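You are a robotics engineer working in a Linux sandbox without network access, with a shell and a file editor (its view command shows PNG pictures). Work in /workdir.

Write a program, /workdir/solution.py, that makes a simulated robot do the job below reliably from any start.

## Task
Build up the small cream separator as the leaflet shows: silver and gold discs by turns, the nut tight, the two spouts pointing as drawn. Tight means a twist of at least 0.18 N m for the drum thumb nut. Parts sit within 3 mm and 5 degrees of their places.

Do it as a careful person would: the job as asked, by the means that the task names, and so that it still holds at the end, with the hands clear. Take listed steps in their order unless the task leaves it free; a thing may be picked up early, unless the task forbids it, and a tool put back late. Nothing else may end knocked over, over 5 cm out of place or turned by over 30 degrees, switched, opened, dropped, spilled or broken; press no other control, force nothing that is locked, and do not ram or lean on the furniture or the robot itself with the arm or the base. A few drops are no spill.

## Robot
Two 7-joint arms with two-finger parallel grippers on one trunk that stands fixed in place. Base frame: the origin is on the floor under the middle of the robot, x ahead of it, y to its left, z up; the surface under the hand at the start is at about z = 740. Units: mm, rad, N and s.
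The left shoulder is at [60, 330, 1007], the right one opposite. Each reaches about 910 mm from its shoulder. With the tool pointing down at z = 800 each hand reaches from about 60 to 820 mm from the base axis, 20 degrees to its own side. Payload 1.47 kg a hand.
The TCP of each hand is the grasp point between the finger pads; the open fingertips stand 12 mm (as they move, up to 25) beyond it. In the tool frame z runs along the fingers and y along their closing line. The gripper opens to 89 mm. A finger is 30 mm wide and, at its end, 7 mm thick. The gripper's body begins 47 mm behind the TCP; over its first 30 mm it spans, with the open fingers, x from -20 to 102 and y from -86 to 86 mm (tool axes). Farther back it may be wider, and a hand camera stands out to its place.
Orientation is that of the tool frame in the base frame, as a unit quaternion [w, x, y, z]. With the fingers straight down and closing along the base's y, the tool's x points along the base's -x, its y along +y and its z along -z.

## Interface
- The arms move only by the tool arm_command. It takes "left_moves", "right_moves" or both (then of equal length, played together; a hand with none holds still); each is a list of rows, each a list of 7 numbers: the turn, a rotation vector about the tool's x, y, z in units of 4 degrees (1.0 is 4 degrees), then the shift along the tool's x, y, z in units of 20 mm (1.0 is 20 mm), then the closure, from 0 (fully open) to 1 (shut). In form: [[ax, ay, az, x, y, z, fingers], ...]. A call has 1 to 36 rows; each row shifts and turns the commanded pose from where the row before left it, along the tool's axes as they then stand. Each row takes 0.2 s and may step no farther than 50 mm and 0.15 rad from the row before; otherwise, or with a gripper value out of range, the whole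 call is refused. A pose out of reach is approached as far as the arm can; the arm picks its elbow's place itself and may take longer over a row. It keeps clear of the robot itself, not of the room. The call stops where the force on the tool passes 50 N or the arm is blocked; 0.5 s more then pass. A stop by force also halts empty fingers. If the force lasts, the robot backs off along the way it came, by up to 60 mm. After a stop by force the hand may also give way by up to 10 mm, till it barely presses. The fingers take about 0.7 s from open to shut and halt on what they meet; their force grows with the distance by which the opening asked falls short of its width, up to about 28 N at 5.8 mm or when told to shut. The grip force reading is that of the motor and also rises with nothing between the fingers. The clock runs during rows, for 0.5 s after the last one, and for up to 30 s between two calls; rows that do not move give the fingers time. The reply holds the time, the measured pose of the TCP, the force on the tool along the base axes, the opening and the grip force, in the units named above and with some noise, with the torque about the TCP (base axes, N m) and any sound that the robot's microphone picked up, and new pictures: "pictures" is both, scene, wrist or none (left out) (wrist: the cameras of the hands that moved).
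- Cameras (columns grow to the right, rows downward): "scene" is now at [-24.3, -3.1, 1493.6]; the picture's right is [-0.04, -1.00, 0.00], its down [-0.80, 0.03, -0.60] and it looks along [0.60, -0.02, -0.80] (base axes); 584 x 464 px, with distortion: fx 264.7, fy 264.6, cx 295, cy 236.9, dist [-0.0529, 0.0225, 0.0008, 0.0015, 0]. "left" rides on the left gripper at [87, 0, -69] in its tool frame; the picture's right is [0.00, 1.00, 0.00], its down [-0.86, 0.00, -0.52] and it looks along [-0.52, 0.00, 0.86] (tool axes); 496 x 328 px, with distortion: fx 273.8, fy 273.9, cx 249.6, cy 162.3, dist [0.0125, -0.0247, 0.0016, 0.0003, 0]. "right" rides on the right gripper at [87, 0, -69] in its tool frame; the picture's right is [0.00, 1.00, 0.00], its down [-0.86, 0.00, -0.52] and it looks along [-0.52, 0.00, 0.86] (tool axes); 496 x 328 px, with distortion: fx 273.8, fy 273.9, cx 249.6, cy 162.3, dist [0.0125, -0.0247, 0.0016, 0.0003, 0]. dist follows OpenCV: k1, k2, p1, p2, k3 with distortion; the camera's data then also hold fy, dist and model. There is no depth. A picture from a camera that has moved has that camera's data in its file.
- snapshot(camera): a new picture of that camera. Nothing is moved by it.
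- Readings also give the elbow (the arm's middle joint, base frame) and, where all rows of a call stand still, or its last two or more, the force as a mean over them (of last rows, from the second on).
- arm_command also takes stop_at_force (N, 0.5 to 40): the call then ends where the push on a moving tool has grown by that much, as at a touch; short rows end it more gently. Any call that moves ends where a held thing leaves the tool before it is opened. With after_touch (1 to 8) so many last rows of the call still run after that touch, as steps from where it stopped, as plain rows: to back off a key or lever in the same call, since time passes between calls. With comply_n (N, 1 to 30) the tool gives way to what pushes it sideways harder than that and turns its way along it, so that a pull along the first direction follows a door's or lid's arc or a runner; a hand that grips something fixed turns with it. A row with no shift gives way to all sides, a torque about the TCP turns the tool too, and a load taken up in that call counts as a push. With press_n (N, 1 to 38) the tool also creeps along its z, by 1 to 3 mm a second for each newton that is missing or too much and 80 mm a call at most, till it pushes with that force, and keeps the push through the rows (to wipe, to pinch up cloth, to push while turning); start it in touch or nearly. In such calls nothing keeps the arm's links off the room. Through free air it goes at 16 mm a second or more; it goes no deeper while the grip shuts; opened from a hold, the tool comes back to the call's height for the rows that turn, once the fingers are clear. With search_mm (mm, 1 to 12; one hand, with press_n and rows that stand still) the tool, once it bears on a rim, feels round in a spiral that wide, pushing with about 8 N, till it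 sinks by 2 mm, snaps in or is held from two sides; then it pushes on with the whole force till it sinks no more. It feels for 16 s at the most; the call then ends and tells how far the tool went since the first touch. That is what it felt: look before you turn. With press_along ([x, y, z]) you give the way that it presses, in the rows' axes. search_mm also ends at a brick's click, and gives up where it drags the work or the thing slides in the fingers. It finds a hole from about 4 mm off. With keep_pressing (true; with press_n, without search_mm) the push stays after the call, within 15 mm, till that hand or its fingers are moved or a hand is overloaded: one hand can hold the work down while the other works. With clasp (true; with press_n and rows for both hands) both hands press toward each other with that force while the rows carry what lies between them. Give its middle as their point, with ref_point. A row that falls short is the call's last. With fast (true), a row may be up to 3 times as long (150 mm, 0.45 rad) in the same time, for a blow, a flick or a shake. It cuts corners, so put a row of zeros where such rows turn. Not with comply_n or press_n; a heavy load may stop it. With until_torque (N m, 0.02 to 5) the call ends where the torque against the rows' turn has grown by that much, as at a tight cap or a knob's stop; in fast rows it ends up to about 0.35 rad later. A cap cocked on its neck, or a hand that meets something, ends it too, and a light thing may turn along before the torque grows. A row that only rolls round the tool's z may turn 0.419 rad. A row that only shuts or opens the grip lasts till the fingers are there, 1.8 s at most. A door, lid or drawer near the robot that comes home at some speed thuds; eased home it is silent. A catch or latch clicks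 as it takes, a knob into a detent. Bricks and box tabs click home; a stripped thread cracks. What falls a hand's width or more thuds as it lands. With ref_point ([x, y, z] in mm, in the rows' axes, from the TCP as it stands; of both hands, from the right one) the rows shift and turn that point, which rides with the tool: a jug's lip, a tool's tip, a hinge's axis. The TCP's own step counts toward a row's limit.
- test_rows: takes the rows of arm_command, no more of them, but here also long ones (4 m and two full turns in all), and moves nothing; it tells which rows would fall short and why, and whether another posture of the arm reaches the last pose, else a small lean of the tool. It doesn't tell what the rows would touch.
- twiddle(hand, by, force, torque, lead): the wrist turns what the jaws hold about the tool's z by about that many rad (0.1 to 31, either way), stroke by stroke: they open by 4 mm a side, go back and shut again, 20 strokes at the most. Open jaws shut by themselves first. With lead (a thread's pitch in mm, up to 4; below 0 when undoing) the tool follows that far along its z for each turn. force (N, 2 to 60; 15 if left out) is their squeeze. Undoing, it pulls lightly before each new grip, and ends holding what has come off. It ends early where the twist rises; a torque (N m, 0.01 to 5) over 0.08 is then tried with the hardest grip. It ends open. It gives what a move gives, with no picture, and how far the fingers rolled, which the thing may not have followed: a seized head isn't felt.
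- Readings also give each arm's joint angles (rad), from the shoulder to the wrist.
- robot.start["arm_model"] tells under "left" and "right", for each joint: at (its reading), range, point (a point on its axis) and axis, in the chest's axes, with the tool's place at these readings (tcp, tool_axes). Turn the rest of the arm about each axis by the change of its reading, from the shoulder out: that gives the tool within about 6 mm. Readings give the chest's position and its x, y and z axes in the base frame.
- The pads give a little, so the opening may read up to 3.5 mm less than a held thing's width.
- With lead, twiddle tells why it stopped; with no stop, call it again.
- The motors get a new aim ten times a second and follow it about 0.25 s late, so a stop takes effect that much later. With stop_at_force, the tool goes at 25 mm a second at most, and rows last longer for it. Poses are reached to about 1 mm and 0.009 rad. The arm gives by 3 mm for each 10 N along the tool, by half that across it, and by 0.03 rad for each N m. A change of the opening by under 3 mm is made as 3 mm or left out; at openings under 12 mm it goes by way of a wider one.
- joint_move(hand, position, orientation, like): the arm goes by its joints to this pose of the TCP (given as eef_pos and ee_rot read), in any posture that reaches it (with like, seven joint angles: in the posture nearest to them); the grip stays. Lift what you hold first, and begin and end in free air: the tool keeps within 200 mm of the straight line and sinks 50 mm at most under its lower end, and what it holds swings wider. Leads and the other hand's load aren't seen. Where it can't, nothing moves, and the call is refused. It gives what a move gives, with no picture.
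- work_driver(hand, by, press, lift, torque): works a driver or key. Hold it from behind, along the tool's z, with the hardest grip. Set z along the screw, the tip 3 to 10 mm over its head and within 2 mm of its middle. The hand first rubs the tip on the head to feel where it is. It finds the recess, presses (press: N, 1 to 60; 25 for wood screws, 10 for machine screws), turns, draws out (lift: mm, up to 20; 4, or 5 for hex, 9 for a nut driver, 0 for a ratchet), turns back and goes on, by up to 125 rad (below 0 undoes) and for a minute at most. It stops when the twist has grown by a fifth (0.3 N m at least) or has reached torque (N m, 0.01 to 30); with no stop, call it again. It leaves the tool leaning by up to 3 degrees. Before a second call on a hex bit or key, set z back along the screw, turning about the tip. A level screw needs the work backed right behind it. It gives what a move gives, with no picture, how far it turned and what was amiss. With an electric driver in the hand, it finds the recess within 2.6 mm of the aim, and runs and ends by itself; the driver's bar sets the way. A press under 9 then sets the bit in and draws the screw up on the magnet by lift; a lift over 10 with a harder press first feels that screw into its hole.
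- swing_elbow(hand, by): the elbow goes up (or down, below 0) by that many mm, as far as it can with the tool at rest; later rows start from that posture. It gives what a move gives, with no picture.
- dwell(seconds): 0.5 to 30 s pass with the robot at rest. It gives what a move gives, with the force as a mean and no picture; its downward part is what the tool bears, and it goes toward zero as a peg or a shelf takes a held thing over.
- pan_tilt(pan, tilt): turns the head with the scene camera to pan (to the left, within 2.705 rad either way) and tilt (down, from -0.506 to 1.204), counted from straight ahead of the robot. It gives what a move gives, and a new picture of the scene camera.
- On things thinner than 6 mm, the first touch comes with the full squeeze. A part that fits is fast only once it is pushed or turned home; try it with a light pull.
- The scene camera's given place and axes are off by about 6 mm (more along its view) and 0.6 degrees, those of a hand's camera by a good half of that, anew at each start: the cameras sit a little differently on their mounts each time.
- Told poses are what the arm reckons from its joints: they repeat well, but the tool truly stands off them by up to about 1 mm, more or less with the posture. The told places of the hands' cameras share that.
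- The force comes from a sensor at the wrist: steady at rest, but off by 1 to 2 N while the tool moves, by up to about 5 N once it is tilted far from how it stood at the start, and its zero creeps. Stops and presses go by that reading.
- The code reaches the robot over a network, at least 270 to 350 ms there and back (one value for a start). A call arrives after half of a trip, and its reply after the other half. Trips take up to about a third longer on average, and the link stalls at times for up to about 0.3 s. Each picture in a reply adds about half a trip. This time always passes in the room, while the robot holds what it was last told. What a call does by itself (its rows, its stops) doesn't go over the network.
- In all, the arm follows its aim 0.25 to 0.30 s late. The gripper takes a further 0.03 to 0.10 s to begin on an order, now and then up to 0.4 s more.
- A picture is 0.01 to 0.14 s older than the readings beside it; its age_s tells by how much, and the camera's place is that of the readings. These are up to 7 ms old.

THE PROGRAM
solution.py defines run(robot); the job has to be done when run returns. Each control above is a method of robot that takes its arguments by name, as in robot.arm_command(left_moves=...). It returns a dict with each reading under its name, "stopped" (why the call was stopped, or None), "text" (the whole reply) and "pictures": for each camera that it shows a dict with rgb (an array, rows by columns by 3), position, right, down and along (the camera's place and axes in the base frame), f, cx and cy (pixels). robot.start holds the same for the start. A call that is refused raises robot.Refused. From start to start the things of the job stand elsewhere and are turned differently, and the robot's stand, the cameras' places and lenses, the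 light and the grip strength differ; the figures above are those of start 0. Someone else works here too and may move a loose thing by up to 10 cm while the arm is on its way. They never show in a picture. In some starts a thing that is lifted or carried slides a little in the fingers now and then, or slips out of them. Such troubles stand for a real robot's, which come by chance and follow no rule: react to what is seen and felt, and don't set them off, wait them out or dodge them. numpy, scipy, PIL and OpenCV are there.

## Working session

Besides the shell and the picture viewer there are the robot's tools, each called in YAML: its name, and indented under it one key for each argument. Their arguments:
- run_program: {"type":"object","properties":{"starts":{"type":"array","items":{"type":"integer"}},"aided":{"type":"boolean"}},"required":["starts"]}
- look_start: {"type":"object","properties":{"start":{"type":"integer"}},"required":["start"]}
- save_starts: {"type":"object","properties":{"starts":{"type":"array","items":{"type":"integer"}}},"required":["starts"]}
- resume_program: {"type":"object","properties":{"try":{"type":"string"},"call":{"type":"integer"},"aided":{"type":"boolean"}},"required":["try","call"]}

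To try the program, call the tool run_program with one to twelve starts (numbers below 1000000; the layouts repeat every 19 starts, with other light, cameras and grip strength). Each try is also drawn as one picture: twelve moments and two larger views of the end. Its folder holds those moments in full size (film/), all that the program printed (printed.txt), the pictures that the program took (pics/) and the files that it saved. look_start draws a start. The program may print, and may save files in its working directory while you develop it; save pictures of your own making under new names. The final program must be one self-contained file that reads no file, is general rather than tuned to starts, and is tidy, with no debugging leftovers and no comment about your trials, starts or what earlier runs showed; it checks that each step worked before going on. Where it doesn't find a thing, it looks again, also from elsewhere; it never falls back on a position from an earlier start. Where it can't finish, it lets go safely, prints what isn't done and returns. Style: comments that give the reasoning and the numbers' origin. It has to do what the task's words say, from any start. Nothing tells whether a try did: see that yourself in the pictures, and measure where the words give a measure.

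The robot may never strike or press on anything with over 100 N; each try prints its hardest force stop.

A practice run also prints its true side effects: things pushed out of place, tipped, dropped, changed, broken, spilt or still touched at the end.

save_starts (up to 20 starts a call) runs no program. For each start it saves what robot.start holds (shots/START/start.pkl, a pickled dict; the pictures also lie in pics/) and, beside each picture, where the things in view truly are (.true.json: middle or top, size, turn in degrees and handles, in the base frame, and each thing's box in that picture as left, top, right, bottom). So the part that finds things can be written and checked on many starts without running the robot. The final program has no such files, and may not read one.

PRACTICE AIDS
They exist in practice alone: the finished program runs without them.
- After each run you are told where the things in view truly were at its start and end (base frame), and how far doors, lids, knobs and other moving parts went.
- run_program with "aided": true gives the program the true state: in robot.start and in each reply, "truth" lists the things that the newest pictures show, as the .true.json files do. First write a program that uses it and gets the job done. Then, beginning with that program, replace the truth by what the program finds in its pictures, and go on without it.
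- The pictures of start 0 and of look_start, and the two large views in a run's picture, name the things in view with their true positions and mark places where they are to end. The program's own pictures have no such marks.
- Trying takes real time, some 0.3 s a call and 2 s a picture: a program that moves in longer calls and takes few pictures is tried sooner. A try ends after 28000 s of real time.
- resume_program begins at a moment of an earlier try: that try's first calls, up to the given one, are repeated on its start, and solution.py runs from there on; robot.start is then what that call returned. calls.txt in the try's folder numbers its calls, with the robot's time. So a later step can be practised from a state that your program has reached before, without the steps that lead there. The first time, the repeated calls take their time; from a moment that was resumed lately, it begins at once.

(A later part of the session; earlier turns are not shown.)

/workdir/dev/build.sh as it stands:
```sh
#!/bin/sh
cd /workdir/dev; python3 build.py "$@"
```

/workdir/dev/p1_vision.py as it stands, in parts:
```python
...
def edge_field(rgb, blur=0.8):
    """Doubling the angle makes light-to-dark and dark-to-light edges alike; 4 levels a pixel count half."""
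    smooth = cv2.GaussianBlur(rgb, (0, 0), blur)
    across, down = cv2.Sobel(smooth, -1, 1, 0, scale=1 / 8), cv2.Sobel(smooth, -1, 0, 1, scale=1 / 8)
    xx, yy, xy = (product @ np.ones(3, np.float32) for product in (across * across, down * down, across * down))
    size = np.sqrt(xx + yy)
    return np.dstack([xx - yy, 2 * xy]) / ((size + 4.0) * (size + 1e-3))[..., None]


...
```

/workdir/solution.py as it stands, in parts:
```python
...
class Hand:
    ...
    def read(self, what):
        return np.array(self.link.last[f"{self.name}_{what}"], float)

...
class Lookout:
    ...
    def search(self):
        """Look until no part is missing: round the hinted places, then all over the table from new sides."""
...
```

```bash
cd /workdir; sed -n 1560,1900p solution.py
```

```text
    def on_table(self, view, point):
        """Whether the mat or the pegs' board is round this point, and not the floor beyond the table's edge."""
        round_it = np.r_[point[:2], TABLE] + 75 * toward(np.arange(0.0, 360, 10))
        round_it = round_it[view.shows(round_it, self.room.stack + self.room.loose)]
        return (len(round_it) < 6 or self.room.by_pegs(point)
                or tinted("mat", view.sample(view.rgb, view.project(round_it)[None])).mean() > 0.4)

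    def find_fallen(self, hand, view, tried):
        """Add a missing part that this picture shows in any attitude, on the table or in the stand's cup."""
        for kind in sorted(set(self.missing()) & self.fallen):
            known = self.room.stack + self.room.loose
            guesses = [(body, body.middle(), TABLE) for body in detect(view, [kind])
                       if not any(overlap(body, other) for other in known)]
            for floor in (TABLE, CUP):
                points = [point for point in strays(view, kind, known, floor) if self.may_lie_at(point, tried)
                          and (self.on_table(view, point) if floor == TABLE else self.room.off_axis(point) < 60)]
                for point in points[:3]:
                    blockers = self.neighbours(Body(kind, point))
                    guesses += [(guess, point, floor) for guess in tumbled(view, kind, point, floor, blockers)[:1]]
            # A peg's wood is much like brass, so what lies on the mat comes first.
            guesses.sort(key=lambda guess: 0.2 * (kind == "nut" and self.room.by_pegs(guess[1])) - guess[0].merit)
            for guess, point, floor in guesses[:2]:
                if guess.merit > 0.58 and self.may_lie_at(point, tried):
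                    tried.append(point)
                    body = self.measure(hand, view, guess, floor)
                    if body:
                        self.room.loose.append(body)
                        break

    def search(self):
        """Look until no part is missing: round the hinted places, then all over the table from new sides."""
        spots = [np.r_[x, y, TABLE] for y in (300, 30, -240, -510) for x in (380, 700)]
        looks = [(np.r_[hint[:2], TABLE], swing) for swing in (0, 80, -80) for hint in self.hints]
        tried, self.doubted = self.doubted, []
        for point, swing in looks + [(spot, swing) for swing in (60, -60) for spot in spots]:
            if not self.missing():
                break
            hand = self.nearest_hand(point)
            hand.opening = 0
            view = self.look_at(hand, point, 360, swing=swing)
            if view:
                self.take_stock([view])
                self.find_fallen(hand, view, tried)
        # What was not found standing may have fallen over.
        self.fallen.update(self.missing())
        self.hints = self.hints[-3:] if self.missing() else []

    def neighbours(self, body):
        return [other for other in self.room.loose + self.room.stack
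                if other is not body and np.linalg.norm(other.foot[:2] - body.foot[:2]) < 220]

    def confirm(self, view, body):
        """The body as this close picture shows it, within 8 mm of where it was."""
        blockers = self.neighbours(body)
        seen = locate(view, body, grid(8, 1), STANDING if body.tip_angle() < 1 else TIPPED, blockers,
                      pivot=body.shape.height / 2)
        if seen.merit < 0.5 or colouring(view, seen, blockers) < 0.5:
            self.lose(body)
            raise Trouble(f"the {NAMES[body.kind]} is not where it was")
        return seen

    def check_neighbours(self, view, body):
        """Someone may have moved a part that this picture should show, perhaps into the hand's way."""
        for other in self.neighbours(body):
            blockers = self.neighbours(other)
            if other in self.room.loose and visible_outline(view, other, blockers)[3] > 0.7:
                seen = locate(view, other, grid(8, 1), STANDING, blockers, tries=2)
                if seen.merit < 0.4:
                    self.lose(other)
                    raise Trouble(f"the {NAMES[other.kind]} is not where it was")

    def glance(self, body):
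        """The head camera checks the tall parts round this one, as the hand's camera can't see behind the hand.

        The arm hides much, so a part counts as moved only where bare mat shows in its
        place. The tank mirrors the mat, so each part may raise this alarm just once.
        """
        others = [other for other in self.tall_parts(body.foot) if other.kind not in (body.kind, *self.suspected)]
        view = View(self.link.call("snapshot", camera="scene")["pictures"]["scene"]) if others else None
        for other in others:
            rgb = view.sample(view.rgb, view.project(other.world(other.shape.skin()))[None])
            bare = (tinted("mat", rgb) & ~tinted(other.kind, rgb)).mean()
            if bare > 0.3 and locate(view, other, grid(15, 1.5), STANDING, self.neighbours(other)).merit < 0.5:
                self.suspected.append(other.kind)
                self.lose(other)
                raise Trouble(f"the {NAMES[other.kind]} is not where it was")

    def read_socket(self, base):
        """Look at the drum base from the side to learn how its socket is turned."""
        for hand in sorted(self.hands, key=lambda hand: np.linalg.norm(base.foot - hand.shoulder)):
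            for angle in (90, -90, 180, 0):
                view = self.look_at(hand, base.at(40) + 100 * toward(hand.outward(base.foot) + angle), 200, 20)
                if view is None or visible_outline(view, base, self.neighbours(base))[3] < 0.5:
                    continue
                yaw, plainness = socket_direction(view, self.confirm(view, base), self.neighbours(base))
                if plainness > 0.09:
                    base.yaw = yaw
                    return
        raise Trouble("the drum base's marks were not seen")


# 0.18 N m is asked; the rest allows for the wrist sensor's error.
TIGHT = 0.26
# The drum's square socket can turn this far (degrees) each way on the spindle.
SOCKET_PLAY = 8.0
# How far above its seat a part may come to rest, and how far below it the hand aims. The arm's height is good to 2 mm.
# On the stand a disc slides on by itself, the nut waits on the thread's start, and the float's well is 8 mm deep.
LANDINGS = {None: (3.5, 4), "silver": (12, 0), "gold": (12, 0), "nut": (13, 4), "float": (6, 4)}
# These parts stand loose on a ring; the others are held by the drum's stem.
ON_RINGS = ("milk", "cream", "chamber", "float", "tank")
# Each ring has 1.7 mm of play on the next, so the uppermost may stand up to 5 mm aside. These shifts cover that.
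RING_TRIES = [*2.7 * toward(np.array([0.0, 180, 60, 240, 120, 300])), *5 * toward(np.arange(20.0, 360, 40))]
# A held part may swing about the closing line (tool y), or roll (tool x) as one side slides on its pad.
TIPS_IN_HAND = [(0, 0), (0, 6), (0, -6), (0, 12), (0, -12), (9, 0), (-9, 0), (0, 20), (0, -20), (16, 0), (-16, 0)]
# The heights over its seat at which a part is looked for on the stand.
HEIGHTS = np.arange(-12.0, 13)[:, None] * UP


def easiest(plans):
    return min((transfer for plan in plans for transfer in plan), key=lambda transfer: transfer.cost, default=None)


class Job(Lookout):
    """Builds the separator, one checked step after the other."""

    def __init__(self, robot):
        super().__init__(robot)
        self.bearer = None
        self.nut_tight = self.slid_up = False

    def target(self, hand, kind, seat):
        stand = self.room.stack[0]
        yaw = stand.yaw + TROUGHS.get(kind, 0) if kind in PERIODS else None
        return Body(kind, self.centres.get(hand, stand.foot) + seat * UP, yaw=yaw)

    def plan_to_stand(self, body, seat, least):
        """A disc is let go on the stem, just before the fingertips (7 mm below it) meet what is under it."""
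        target = self.target(None, body.kind, max(seat + 6, 120) if GRIPS[body.kind] is DISC_GRIP else seat)
        top = max(part.at(part.shape.height)[2] for part in self.room.stack)
        return easiest(plan_transfer(self.room, hand, body, target, max(top + 22 - target.foot[2], 30),
                                     body.kind == "nut", least) for hand in self.hands)

    def plan_to_table(self, body, seat, least):
        """A transfer to a free place from which the part can then be taken to the stand. A disc needs an empty peg."""
        room = 30 + (125 if body.kind in TROUGHS else body.shape.radius)
        places = self.room.free_pegs() if body.kind in ON_PEGS else self.room.free_places(body, self.ground, room)
        for place in places[:30]:
            transfer = easiest(plan_transfer(self.room, hand, body, Body(body.kind, place), 45, False, least)
                               for hand in self.hands)
            if transfer:
                yaw = None if body.yaw is None else body.yaw + transfer.place[3] - transfer.pick[3]
                if self.can_go_on(body, Body(body.kind, place, yaw=yaw), seat):
                    return transfer
        return None

    def plan_away(self, body, seat):
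        """A way to drag a low part out of a corner or into reach. One under 30 mm high slides before it topples."""
        if body.shape.height < 30 and body.lowest() < PEG_SHOULDER - 4:
            for shift in drag_shifts(self.room, body, self.ground):
                transfer = easiest(plan_drag(self.room, hand, body, shift) for hand in self.hands)
                if transfer and self.can_go_on(body, transfer.target, seat):
                    return transfer
        return None

    def can_go_on(self, body, moved, seat):
        """Whether a hand could take this part with room to spare, once it was moved like this."""
        index = self.room.loose.index(body)
        self.room.loose[index] = moved
        onward = self.plan_upright(moved, 5.0) if self.lies_over(moved) else self.plan_to_stand(moved, seat, 5.0)
        self.room.loose[index] = body
        return onward is not None

    def lies_over(self, body):
        """Whether a part is tipped too far for its usual grip. A disc is that already when its rim is off the floor."""
        return body.tip_angle() > (5 if grip_for(body) is FLAT_GRIP else 20) or self.room.axis_of(body)[2] < 0

    def plan_upright(self, body, least):
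        """A way to stand a fallen part up, at one of the nearest free places that lie well apart."""
        places = []
        for place in self.room.free_places(body, self.ground, body.shape.radius + 40):
            if len(places) < 16 and all(np.linalg.norm(place - other) > 70 for other in places):
                places.append(place)
        if not places or body.kind not in PINCHES:
            return None
        return easiest(plan_righting(self.room, hand, body, places, least) for hand in self.hands)

    def plan(self, kind, seat):
        """The next transfer for this step. The hand's balls are a few mm oversize, which a last try makes use of."""
        bodies = [body for body in self.room.loose if body.kind == kind]
        if not bodies:
            raise Trouble(f"the {NAMES[kind]} was not found")
        # A part that has fallen is seen to first, while it is fresh in mind where it lies.
        fallen = [body for body in bodies if self.lies_over(body)]
        if kind == "base" and not fallen and bodies[0].yaw is None:
            self.read_socket(bodies[0])
        for least in (1.0, -6.0):
            if fallen and (transfer := self.plan_upright(fallen[0], least)):
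                return transfer
            for planner in (self.plan_to_stand, self.plan_to_table):
                transfers = (planner(body, seat, least) for body in bodies if body not in fallen)
                if transfer := easiest([filter(None, transfers)]):
                    return transfer
            if least > 0 and (transfer := self.plan_away(bodies[0], seat)):
                return transfer
        # It may be no such part at all, so the next search passes it over.
        self.lose(bodies[0])
        self.fallen.add(kind)
        self.doubted = [bodies[0].middle()]
        raise Trouble(f"no hand can take the {NAMES[kind]}")

    def aim_at(self, transfer):
        """Look at the part from just above its grip. Returns the grip's pose by that look, and the way up from it."""
        hand, body = transfer.hand, transfer.body
        if hand.wound_up():
            self.park(hand)
        hand.opening = transfer.grip.opening
        view = self.go(hand, raised(transfer.pick, transfer.grip.rise))
        planned, seen = body.foot.copy(), self.confirm(view, body)
        self.check_neighbours(view, body)
        self.glance(body)
        self.follow_trough(view, seen)
        if not isinstance(transfer.grip, Grip):
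            body.foot += (seen.middle() - body.middle()) * [1, 1, 0]
            return transfer.pick + np.r_[body.foot - planned, 0, 0, 0], UP
        body.foot, body.axes, body.yaw = np.r_[seen.foot[:2], planned[2]], seen.axes, seen.yaw
        if abs(body.foot[2] - PEG_SHOULDER) < 1 and body.tip_angle() < 1:
            self.room.note_peg(body.foot)
        tip = Rotation.align_vectors([seen.axes[:, 2]], [UP])[0].as_matrix()
        point = body.foot + tip @ (transfer.pick[:3] - planned)
        return pose_of(point, tip @ tool_axes(transfer.pick), transfer.pick[3]), seen.axes[:, 2]

    def come_down(self, transfer, pose, way_up):
        """Bring the open fingers round the part, ready to stop at a touch, and see that it is still there."""
        hand, body = transfer.hand, transfer.body
        hand.must_move(pose + np.r_[(transfer.grip.rise - 10) * way_up, 0, 0, 0], settle=0)
        if not hand.move(pose, step=4, stop_at_force=7, pictures="wrist") and hand.aim[2] > pose[2] + 3:
            self.lose(body)
            self.lose_round(body.foot)
            raise Trouble(f"the hand met something over the {NAMES[body.kind]}")
        if transfer.grip is FLAT_GRIP:
            # Feel for the table, and bear on it with about 4 N so that both fingertips lie on it.
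            hand.move(raised(pose, -8), step=1, stop_at_force=4)
            hand.move(raised(hand.aim, -2), step=1, pictures="wrist")
        # In the hand's shade colours fade, so only the edges tell whether the part is still there.
        view, blockers = hand.view(), self.neighbours(body)
        merit = locate(view, body, grid(3, 1), STANDING, blockers).merit
        if merit < 0.3 < visible_outline(view, body, blockers)[3]:
            self.lose(body)
            raise Trouble(f"the {NAMES[body.kind]} has gone from under the hand")

    def grasp(self, transfer):
        """Take the part, and learn where it sits in the hand. False if that has to be tried anew."""
        hand, body, grip = transfer.hand, transfer.body, transfer.grip
        pose, way_up = self.aim_at(transfer)
        self.come_down(transfer, pose, way_up)
        # The full squeeze comes at 6 mm under the width; asking for less would only shoot a slipping part away.
        hand.set_opening(grip.width - 8, pictures="wrist")
        view = hand.view()
        if grip is FLAT_GRIP and not self.comes_up(hand, pose):
            return False
        if abs(hand.gap() - grip.width) > (2.5 if grip.aside else 4.5):
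            self.lose(body)
            raise Trouble(f"the {NAMES[body.kind]} is not between the fingers")
        # The pads may have shifted the part by 3 mm, but its height is still known, so this picture tells its swell.
        # A wide part's size tells its height better than the arm does.
        heights, doubt = (np.arange(-3.0, 4)[:, None] * UP, 1.5) if body.shape.wide else (np.zeros((1, 3)), 0.02)
        shifts = (grid(4, 1) + heights[:, None]).reshape(-1, 3)
        seen = locate(view, body, shifts, (1, 1, doubt, FIXED, FIXED, 0.3), self.neighbours(body))
        if body.kind in TROUGHS:
            # The wall has flats; settling on one, the pads swing the spout about themselves by up to 4 degrees.
            seen.yaw += wrap(bearing(seen.foot - view.tool[:3]) - bearing(body.foot - view.tool[:3]))
        hand.hold(seen if seen.merit > 0.45 and isinstance(grip, Grip) else body, view.tool)
        hand.load.merit = max(seen.merit, 0.5)
        hand.transfer, transfer.pick = transfer, pose
        self.room.loose.remove(body)
        return True

    def comes_up(self, hand, pose):
        """Whether a flat disc follows the fingers by 10 mm; if not, they let go.

        Its rim is 1.5 mm high and has twelve flats, which can't be seen. It holds
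        only across them (54.1 mm), not across the corners (56 mm). Fingers that
        slide up the cone mostly turn it onto its flats; if not, they were at a corner.
        """
        gap = hand.gap()
        if 53 < gap < 54.6 and hand.move(raised(pose, 10), step=1.5) and hand.gap() > 53:
            return True
        self.slid_up = gap < 54.6 and not self.slid_up
        self.room.rim_turn += 0 if self.slid_up else 6 if 54.6 < gap < 55.35 else 15
        self.release(hand)
        return False

    @staticmethod
    def follow_trough(view, body):
        """Update a spout's direction if the picture shows its trough plainly."""
        yaw = trough_direction(view, body) if body.kind in TROUGHS else None
        if yaw is not None and abs(wrap(yaw - body.yaw)) < 20:
            body.yaw = yaw

    def check_load(self, hand):
        """Find the held part anew in the hand's picture, judging by how well it matched when it was taken.

        A wide part shows its place to 0.5 mm. For the others, a change under 1.4 mm
        and 2 degrees, or one that matches hardly better, is taken for noise.
        """
        name, wide, view = NAMES[hand.load.kind], hand.load.shape.wide, hand.view()
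        if not hand.holding():
            raise Trouble(f"the {name} slipped out of the fingers")
        expected, axes = hand.carried(view.tool), tool_axes(view.tool)
        pivot = (view.tool[:3] + (finger_reach(hand.gap()) - 6) * axes[:, 2] - expected.foot) @ expected.axes[:, 2]
        seen, usual, expected.merit = None, hand.load.merit, match(view, expected)
        # A slide along the line of sight hardly shows, so a far fit has to be clearly better than the near one.
        for reach, tip in [(1.5, (0, 0))] + [(10, tip) for tip in TIPS_IN_HAND]:
            guess = expected.shifted(np.r_[0, 0, 0, axes[:, :2] @ np.radians(tip) @ expected.axes[:, :2]], pivot)
            shifts = grid(reach, min(reach / 3, 1)) @ axes[:, [0, 2, 1]].T
            found = locate(view, guess, shifts, (2, 2, 2, 0.03, 0.03, 0.3) if wide else (1, 1, 1, 0.04, 0.04, FIXED),
                           pivot=pivot)
            seen = found if seen is None or found.merit > seen.merit + 0.08 else seen
            if seen.merit > 0.8 * usual:
                break
        slide, tipped = np.linalg.norm(seen.foot - expected.foot), np.linalg.norm(seen.axes[:, 2] - expected.axes[:, 2])
        if seen.merit < 0.45 * usual:
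            raise Trouble(f"the {name} has shifted in the fingers")
        plain = wide or seen.merit > expected.merit + 0.15 and (slide > 1.4 or np.degrees(tipped) > 2)
        body = seen if plain and seen.merit > 0.6 * usual else expected
        self.follow_trough(view, body)
        hand.hold(body, view.tool)
        hand.load.merit = max(usual, seen.merit) if wide else usual

    @staticmethod
    def placing(hand, target, heading):
        """The tool pose, near this heading, that stands the held part upright at the target."""
        if target.yaw is not None:
            heading += wrap(target.yaw - hand.load.yaw - heading, PERIODS[target.kind])
        pose = np.r_[0, 0, 0, heading, hand.aim[4:]]
        upright = Rotation.align_vectors([UP], [hand.carried(pose).axes[:, 2]])[0].as_matrix()
        pose = pose_of(pose[:3], upright @ tool_axes(pose), heading)
        pose[:3] = target.foot - hand.carried(pose).foot
        return pose

    @staticmethod
```

```bash
cd /workdir; sed -n 1900,2200p solution.py
```

```text
    @staticmethod
    def lower(hand, pose, beyond):
        """Go straight down to `beyond` mm under a pose, or until the part rests. Returns how far short of it that was.

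        A stop comes 0.25 s late, which at 7.5 mm a second adds about 6 N.
        """
        if hand.aim[2] > pose[2] + 16 and not hand.move(np.r_[hand.aim[:2], pose[2] + 15, hand.aim[3:]],
                                                        step=2.5, stop_at_force=4, settle=0):
            return hand.aim[2] - pose[2]
        hand.move(np.r_[hand.aim[:2], pose[2] - beyond, hand.aim[3:]], step=1.5, stop_at_force=4)
        return hand.pose()[2] - pose[2]

    def set_down(self, hand, target, heading, lift):
        """Bring the held part over the target and lower it; if it lands on a rim, look again and find the way in."""
        allowed, beyond = LANDINGS.get(target.kind if self.room.off_axis(target.foot) < 20 else None, LANDINGS[None])
        # Feeling round under pressure would drag the loose rings aside, so over them other places are tried from above.
        on_rings = target.kind in ON_RINGS
        asides = [0 * UP] * 2 + (RING_TRIES if on_rings else [0 * UP])
        self.go(hand, raised(self.placing(hand, target, heading), lift))
        self.check_load(hand)
        for attempt, aside in enumerate(asides):
            hand.must_move(raised(self.placing(hand, target, heading), lift - 14), step=7, pictures="wrist")
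            self.check_load(hand)
            pose = self.placing(hand, target, heading)
            hand.must_move(pose + np.r_[aside + (lift - 16) * UP, 0, 0, 0])
            short = self.lower(hand, pose, beyond)
            if short > allowed and target.foot[2] < BOARD:
                self.lose_round(target.foot)
                raise Trouble(f"something is in the way of setting the {NAMES[target.kind]} down")
            if short <= allowed and aside.any():
                # The rings below stood aside; drawing this part past the middle by their play brings them back.
                middle = raised(pose, short + 1)
                hand.move(middle - np.r_[1.7 * unit(aside), 0, 0, 0], middle, step=1, stop_at_force=12)
                short = self.lower(hand, pose, beyond)
            elif short > allowed and attempt > 0 and not on_rings and hand.holding():
                down = -tool_axes(hand.aim)[2]
                hand.command(np.array([hand.aim] * 3), press_n=8, search_mm=4, press_along=down.tolist())
                short = self.lower(hand, pose, beyond)
            if not hand.holding():
                raise Trouble(f"the {NAMES[target.kind]} slipped out of the fingers")
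            if short <= allowed:
                return
            hand.must_move(np.r_[hand.aim[:2], pose[2] + max(lift - 14, short + 6), hand.aim[3:]], step=6, settle=0)
        raise Trouble(f"the {NAMES[target.kind]} does not go down into its place")

    def lift(self, hand):
        hand.must_move(raised(hand.aim, 30), step=10, pictures="wrist")
        self.check_load(hand)

    @staticmethod
    def release(hand):
        """Open by 6 mm a side and rise until the fingertips are clear."""
        hand.load = None
        hand.set_opening(hand.gap() + 12)
        hand.move(raised(hand.aim, 40), step=10)

    def tighten(self, hand, target):
        """Run the nut down its 2 mm thread until the twist has twice risen to TIGHT with the nut on the hood."""
        hand.load, grip, firm, idle = None, GRIPS["nut"], 0, 0
        for _ in range(10):
            reply = self.link.call("twiddle", hand=hand.name, by=10.0, force=15, torque=TIGHT, lead=2.0)
            hand.aim, hand.opening = hand.pose(), grip.width + 12
            view = hand.view()
            nut = locate(view, target, np.arange(-3.0, 14)[:, None] * UP, (0.3, 0.3, 3, 0.02, 0.02, 0.1))
            if nut.merit < (0.5 if colouring(view, nut) > 0.5 else 0.8):
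                raise Trouble("the nut has left the stem")
            resisted = "torque" in (reply["stopped"] or "")
            if resisted and nut.foot[2] > target.foot[2] + 4.5:
                # A nut that binds this high has started askew: back it off by a turn.
                self.link.call("twiddle", hand=hand.name, by=-6.0, force=15, lead=-2.0)
                hand.aim, resisted = hand.pose(), False
            firm = firm + 1 if resisted else 0
            idle = idle + 1 if not resisted and nut.foot[2] < target.foot[2] + 2 else 0
            if idle == 3:
                # Nearly five turns on the hood with no twist: the thread takes the nut only one way up.
                self.room.nut_axis = -UP
                raise Trouble("the nut turns freely on the stem and has to be turned over")
            # The tool wanders by a few mm, so it is centred anew, high enough to follow 10 rad (3.2 mm) of thread.
            hand.must_move(grip.poses(target.foot + 2 * UP, hand.aim[3:4], 0, 0)[0], step=3)
            if firm == 2:
                # Tightening has driven the drum to the end of its play; bring it back square with the spindle.
                hand.set_opening(grip.width - 8)
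                hand.move(hand.aim + [0, 0, 0, SOCKET_PLAY, 0, 0])
                self.nut_tight = True
                return
        raise Trouble("the nut does not come tight")

    @staticmethod
    def fit_on_rings(view, target):
        """The best fit of a part near its place on the rings, and how far it is from there."""
        shifts = (grid(7, 1) + HEIGHTS[:, None]).reshape(-1, 3)
        seen = locate(view, target, shifts, (1, 1, 2, 0.02, 0.02, 0.3))
        # With one side of its 8 mm skirt left on the rim, it stands 4 mm high and is tipped by about 0.11 rad.
        for tip in 0.11 * toward(np.arange(0.0, 360, 45)) if seen.merit < 0.75 else ():
            cocked = locate(view, target.shifted(np.r_[4 * UP, tip[:2]]), grid(7, 1), (2, 2, 2, 0.04, 0.04, 0.3))
            seen = cocked if cocked.merit > seen.merit + 0.05 else seen
        return seen, seen.foot - target.foot

    def fit_on_stem(self, view, target, rims):
        """The same for a part of the drum. Its size tells its distance poorly, so it is held to the top rim's axis."""
        stem = self.room.stack[1:2] if target.kind in ON_PEGS else []
        rim = Body(rims[-1].kind, np.r_[target.foot[:2], rims[-1].foot[2]])
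        guess = target.shifted(np.r_[locate(view, rim, grid(5, 1), STANDING, [target]).foot - rim.foot, 0, 0])
        spread = (0.03, 0.03, 3, 0.02, 0.02, 0.3)
        seen = locate(view, guess, HEIGHTS, spread, rims + stem)
        if target.kind == "silver" and len(self.room.stack) == 2:
            # The bare drum base has a silver cone of its own, so that has to match worse than the disc does.
            bare = Body("base", np.r_[guess.foot[:2], stem[0].foot[2]])
            seen.merit *= locate(view, bare, HEIGHTS, spread, rims).merit < max(seen.merit, 0.7)
        return seen, seen.foot - guess.foot

    def sits_right(self, view, target):
        """Whether a picture shows the part in its place, and the best fit of it there if it shows at all."""
        rims = [body for body in self.room.stack if body.shape.wide]
        on_rings = target.kind in ON_RINGS
        seen, miss = self.fit_on_rings(view, target) if on_rings else self.fit_on_stem(view, target, rims)
        colour = colouring(view, seen, rims)
        # Glare dims a disc's edges, but its colour differs from that of the one under it.
        shown = colour > 0.5 and seen.merit > (0.4 if target.kind in ON_PEGS and colour > 0.85 else 0.55)
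        # A picture tells a small part's height only to 3 mm or so; a disc that stands high also holds up the hood.
        high = 3 if target.shape.wide else 6 if target.kind in ON_PEGS else 4.5
        # The task allows 3 mm and 5 degrees; the angles keep a margin for the fit's error.
        right = shown and np.hypot(*miss[:2]) < 3 and miss[2] < high and seen.tip_angle() < 3.5
        if target.kind in TROUGHS:
            seen.yaw = trough_direction(view, seen)
            shown = shown and seen.yaw is not None
            right = right and shown and abs(wrap(seen.yaw - target.yaw)) < 3
        return right and (target.kind != "nut" or self.nut_tight), seen if shown else None

    def inspect(self, hand, kind, seat):
        """Whether the part sits in its place; it then joins the stack. Seen astray there, it is loose again."""
        target, astray = self.target(hand, kind, seat), []
        point = target.at(target.shape.height) + (45 * toward(target.yaw) if kind in TROUGHS else 0)
        # From straight above, a trough shows its direction and the float its place, whatever their height.
        lean = 31 if kind in (*TROUGHS, "float") else 0
        # The fingers hide a trough from some sides.
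        for swing in (0, 80, -80, 120, -120, 40, -40) if kind in TROUGHS else (0, 80, -80):
            self.room.stack.append(target)
            try:
                view = self.look_at(hand, point, 190, lean, swing)
            finally:
                self.room.stack.pop()
            right, seen = self.sits_right(view, target) if view else (False, None)
            if right:
                self.room.stack.append(target)
                self.bearer = None
                return True
            astray += [seen] if seen else []
        if astray:
            # The pegs' wood can pass for a trough in one picture, so the direction that most of them give counts.
            yaws = np.array([body.yaw or 0.0 for body in astray])
            votes = (abs(wrap(yaws[:, None] - yaws)) < 5).sum(1) + [body.merit for body in astray]
            self.room.loose.append(astray[votes.argmax()])
        else:
            self.hints.append(target.foot)
            self.fallen.add(kind)
            self.bearer = None
        return False

    def install(self, kind, seat):
        """One step of the leaflet. After a trouble it goes on from what it finds."""
        # A part that was let go over the stand may have come to rest in its place.
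        if self.bearer and kind in self.missing() and self.inspect(self.bearer, kind, seat):
            return
        for _ in range(12):
            self.search()
            transfer = self.plan(kind, seat)
            try:
                if isinstance(transfer.grip, Fingertip):
                    self.drag(transfer)
                elif not self.grasp(transfer):
                    continue
                elif isinstance(transfer.grip, Pinch):
                    self.stand_up(transfer)
                elif self.room.off_axis(transfer.target.foot) > 20:
                    self.put_on_table(transfer)
                else:
                    self.put_on_stand(transfer, seat)
                    return
            except Trouble:
                self.room.failed += [transfer.pick, transfer.place]
                raise
        raise Trouble(f"the {NAMES[kind]} does not come to stand where a hand can take it")

    def put_on_stand(self, transfer, seat):
        hand, kind = transfer.hand, transfer.body.kind
        target = self.target(hand, kind, transfer.target.foot[2] - self.room.stack[0].foot[2])
        threaded = kind == "nut" and self.room.off_axis(transfer.body.foot) < 4
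        if not threaded:
            self.lift(hand)
        self.bearer, self.room.latest = hand, Body(kind, target.foot + 15 * UP, yaw=target.yaw)
        if not threaded:
            self.set_down(hand, target, transfer.place[3], transfer.lift)
        if kind == "nut":
            self.tighten(hand, target)
        self.release(hand)
        if not self.inspect(hand, kind, seat):
            raise Trouble(f"the {NAMES[kind]} does not sit right")

    def put_on_table(self, transfer):
        hand, target = transfer.hand, transfer.target
        self.lift(hand)
        self.set_down(hand, target, transfer.place[3], transfer.lift)
        body = hand.carried(hand.pose())
        self.room.loose.append(Body(body.kind, np.r_[body.foot[:2], target.foot[2]], yaw=body.yaw))
        self.release(hand)

    def stand_up(self, transfer):
        """Swing a pinched part over and lower it. Where it then comes to rest has to be seen."""
        hand, place, arc = transfer.hand, transfer.place, np.zeros((1, 6))
        body = hand.carried(place)
        if transfer.grip.rolls and ROLLED < body.tip_angle() < 100:
            # The middle swings round the edge that stands on the table, as far down as the hand may go.
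            radius, height = transfer.grip.width / 2, body.at(transfer.grip.height)[2] - TABLE
            tips = np.linspace(np.radians(body.tip_angle()), np.arcsin(np.clip(height / radius, 0.6, 0.9)), 16)[:, None]
            arc = radius * (np.sin(tips) * UP - np.cos(tips) * toward(bearing(body.axes[:, 2])))
            arc = np.c_[arc, 0 * arc]
            place = np.r_[(place + arc[0] - arc[-1])[:2], place[2] + arc[0, 2] - height, place[3:]]
        hand.must_move(raised(hand.aim, transfer.lift), step=10, pictures="wrist")
        self.go(hand, raised(place, transfer.lift))
        self.lower(hand, place, 3 * transfer.grip.rolls)
        if len(arc) > 1:
            # 3 mm lower, the edge bears on the table with some 10 N and does not slide.
            hand.move(*raised(hand.aim + arc - arc[0], -3), stop_at_force=28, pictures="wrist")
        if body.kind == "nut":
            self.room.nut_axis = tool_axes(place) @ tool_axes(transfer.pick).T @ self.room.axis_of(transfer.body)
        self.hints = [transfer.target.foot]
        self.fallen.add(body.kind)
        self.release(hand)

    def drag(self, transfer):
        """Slide a part along under the fingertips. Where it then lies has to be seen."""
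        hand, body = transfer.hand, transfer.body
        pose = self.aim_at(transfer)[0]
        self.lose(body)
        self.fallen.add(body.kind)
        hand.must_move(raised(pose, 30), settle=0)
        if self.lower(hand, pose, 8) > 5:
            raise Trouble(f"the hand met something over the {NAMES[body.kind]}")
        # 1.5 mm lower, the fingers bear on it with some 5 N.
        start = raised(hand.aim, -1.5)
        hand.move(start, start + transfer.place - transfer.pick, step=5, stop_at_force=15, pictures="wrist")
        self.hints.append(hand.aim[:3])
        hand.must_move(raised(hand.aim, transfer.lift), step=10)

    def let_go(self, hand):
        """Put a held part back where it came from, or failing that straight down, and open the fingers."""
        if hand.holding():
            pose = hand.transfer.pick
            if not isinstance(hand.transfer.grip, Pinch):
                pose = self.placing(hand, Body(hand.load.kind, hand.transfer.body.foot), pose[3])
            try:
                self.go(hand, raised(pose, 45))
            except Trouble:
                pose = raised(hand.aim, TABLE + 4 - hand.carried(hand.aim).lowest())
            self.lower(hand, pose, 2)
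        self.hints.append(hand.aim[:3])
        self.fallen.add(hand.load.kind)
        if self.room.off_axis(hand.aim) > 150:
            self.bearer = None
        self.release(hand)

    def recover(self):
        """Empty the hands, and take both home into an easy posture."""
        for hand in self.hands if self.room.stack else []:
            try:
                if hand.load:
                    self.let_go(hand)
                elif not hand.at_home():
                    self.release(hand)
                self.park(hand)
                hand.unwind()
            except Trouble as trouble:
                print(f"While clearing the hands: {trouble}.")

    def persist(self, action, *arguments):
        """Try an action until it works; whether it did."""
        for _ in range(TRIES):
            try:
                action(*arguments)
                return True
            except (Trouble, ValueError, cv2.error) as trouble:
                # The last two come from a picture in which nothing can be fitted; that too calls for a new look.
                print(f"Trouble: {trouble}.")
                self.recover()
        return False


def run(robot):
    job = Job(robot)
    if job.persist(job.find_stand) and job.persist(job.survey):
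        for kind, seat in STEPS:
            if not job.persist(job.install, kind, seat):
                break
        job.persist(lambda: [job.park(hand) for hand in job.hands])
    left = job.wanted() if job.room.stack else [kind for kind, _ in STEPS]
    print("Not done: " + ", ".join(NAMES[kind] for kind in left) + "." if left else "The separator is built up.")
```

```bash
cd /workdir/dev; grep -n "for product in" p*.py; sed -i 's/(product @ np.ones(3, np.float32) for product in/(term @ np.ones(3, np.float32) for term in/' p1_vision.py p0_head.py; ./build.sh final=1; grep -n "for term in\|for product in" ../solution.py
cat > /tmp/unused.py <<'E'
import ast,collections,re
src=open('/workdir/solution.py').read(); t=ast.parse(src)
loads=collections.Counter(); attrs=collections.Counter(); stores=collections.Counter()
for n in ast.walk(t):
    if isinstance(n,ast.Name) and isinstance(n.ctx,ast.Load): loads[n.id]+=1
    if isinstance(n,ast.Attribute):
        (attrs if isinstance(n.ctx,ast.Load) else stores)[n.attr]+=1
for n in ast.walk(t):
    if isinstance(n,(ast.FunctionDef,ast.ClassDef)) and not loads[n.name] and not attrs[n.name] and n.name not in('run','__init__'): print('unused def',n.name)
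    if isinstance(n,ast.FunctionDef):
        st={x.id for x in ast.walk(n) if isinstance(x,ast.Name) and isinstance(x.ctx,ast.Store)}|{a.arg for a in n.args.args}
        ld={x.id for x in ast.walk(n) if isinstance(x,ast.Name) and isinstance(x.ctx,ast.Load)}
        u=st-ld-{'_','self'}
        if u: print('unused local',n.name,u)
for n in t.body:
    if isinstance(n,ast.Assign):
        for x in ast.walk(n):
            if isinstance(x,ast.Name) and isinstance(x.ctx,ast.Store) and not loads[x.id]: print('unused global',x.id)
for a in stores:
    if not attrs[a]: print('unused attr',a)
print([l for l in src.splitlines() if re.search(r'\bopen\(|pickle|json|imwrite|truth|trial run|earlier run',l)])
E
python3 /tmp/unused.py; awk 'length>120' ../solution.py | wc -l; md5sum ../solution.py; cp ../solution.py /workdir/dev/final_v1.py
```

```text
p1_vision.py:255:    xx, yy, xy = (product @ np.ones(3, np.float32) for product in (across * across, down * down, across * down))
328:    xx, yy, xy = (term @ np.ones(3, np.float32) for term in (across * across, down * down, across * down))
[]
0
01059b1faeb9dc53328bc3e525ca056f  ../solution.py
```

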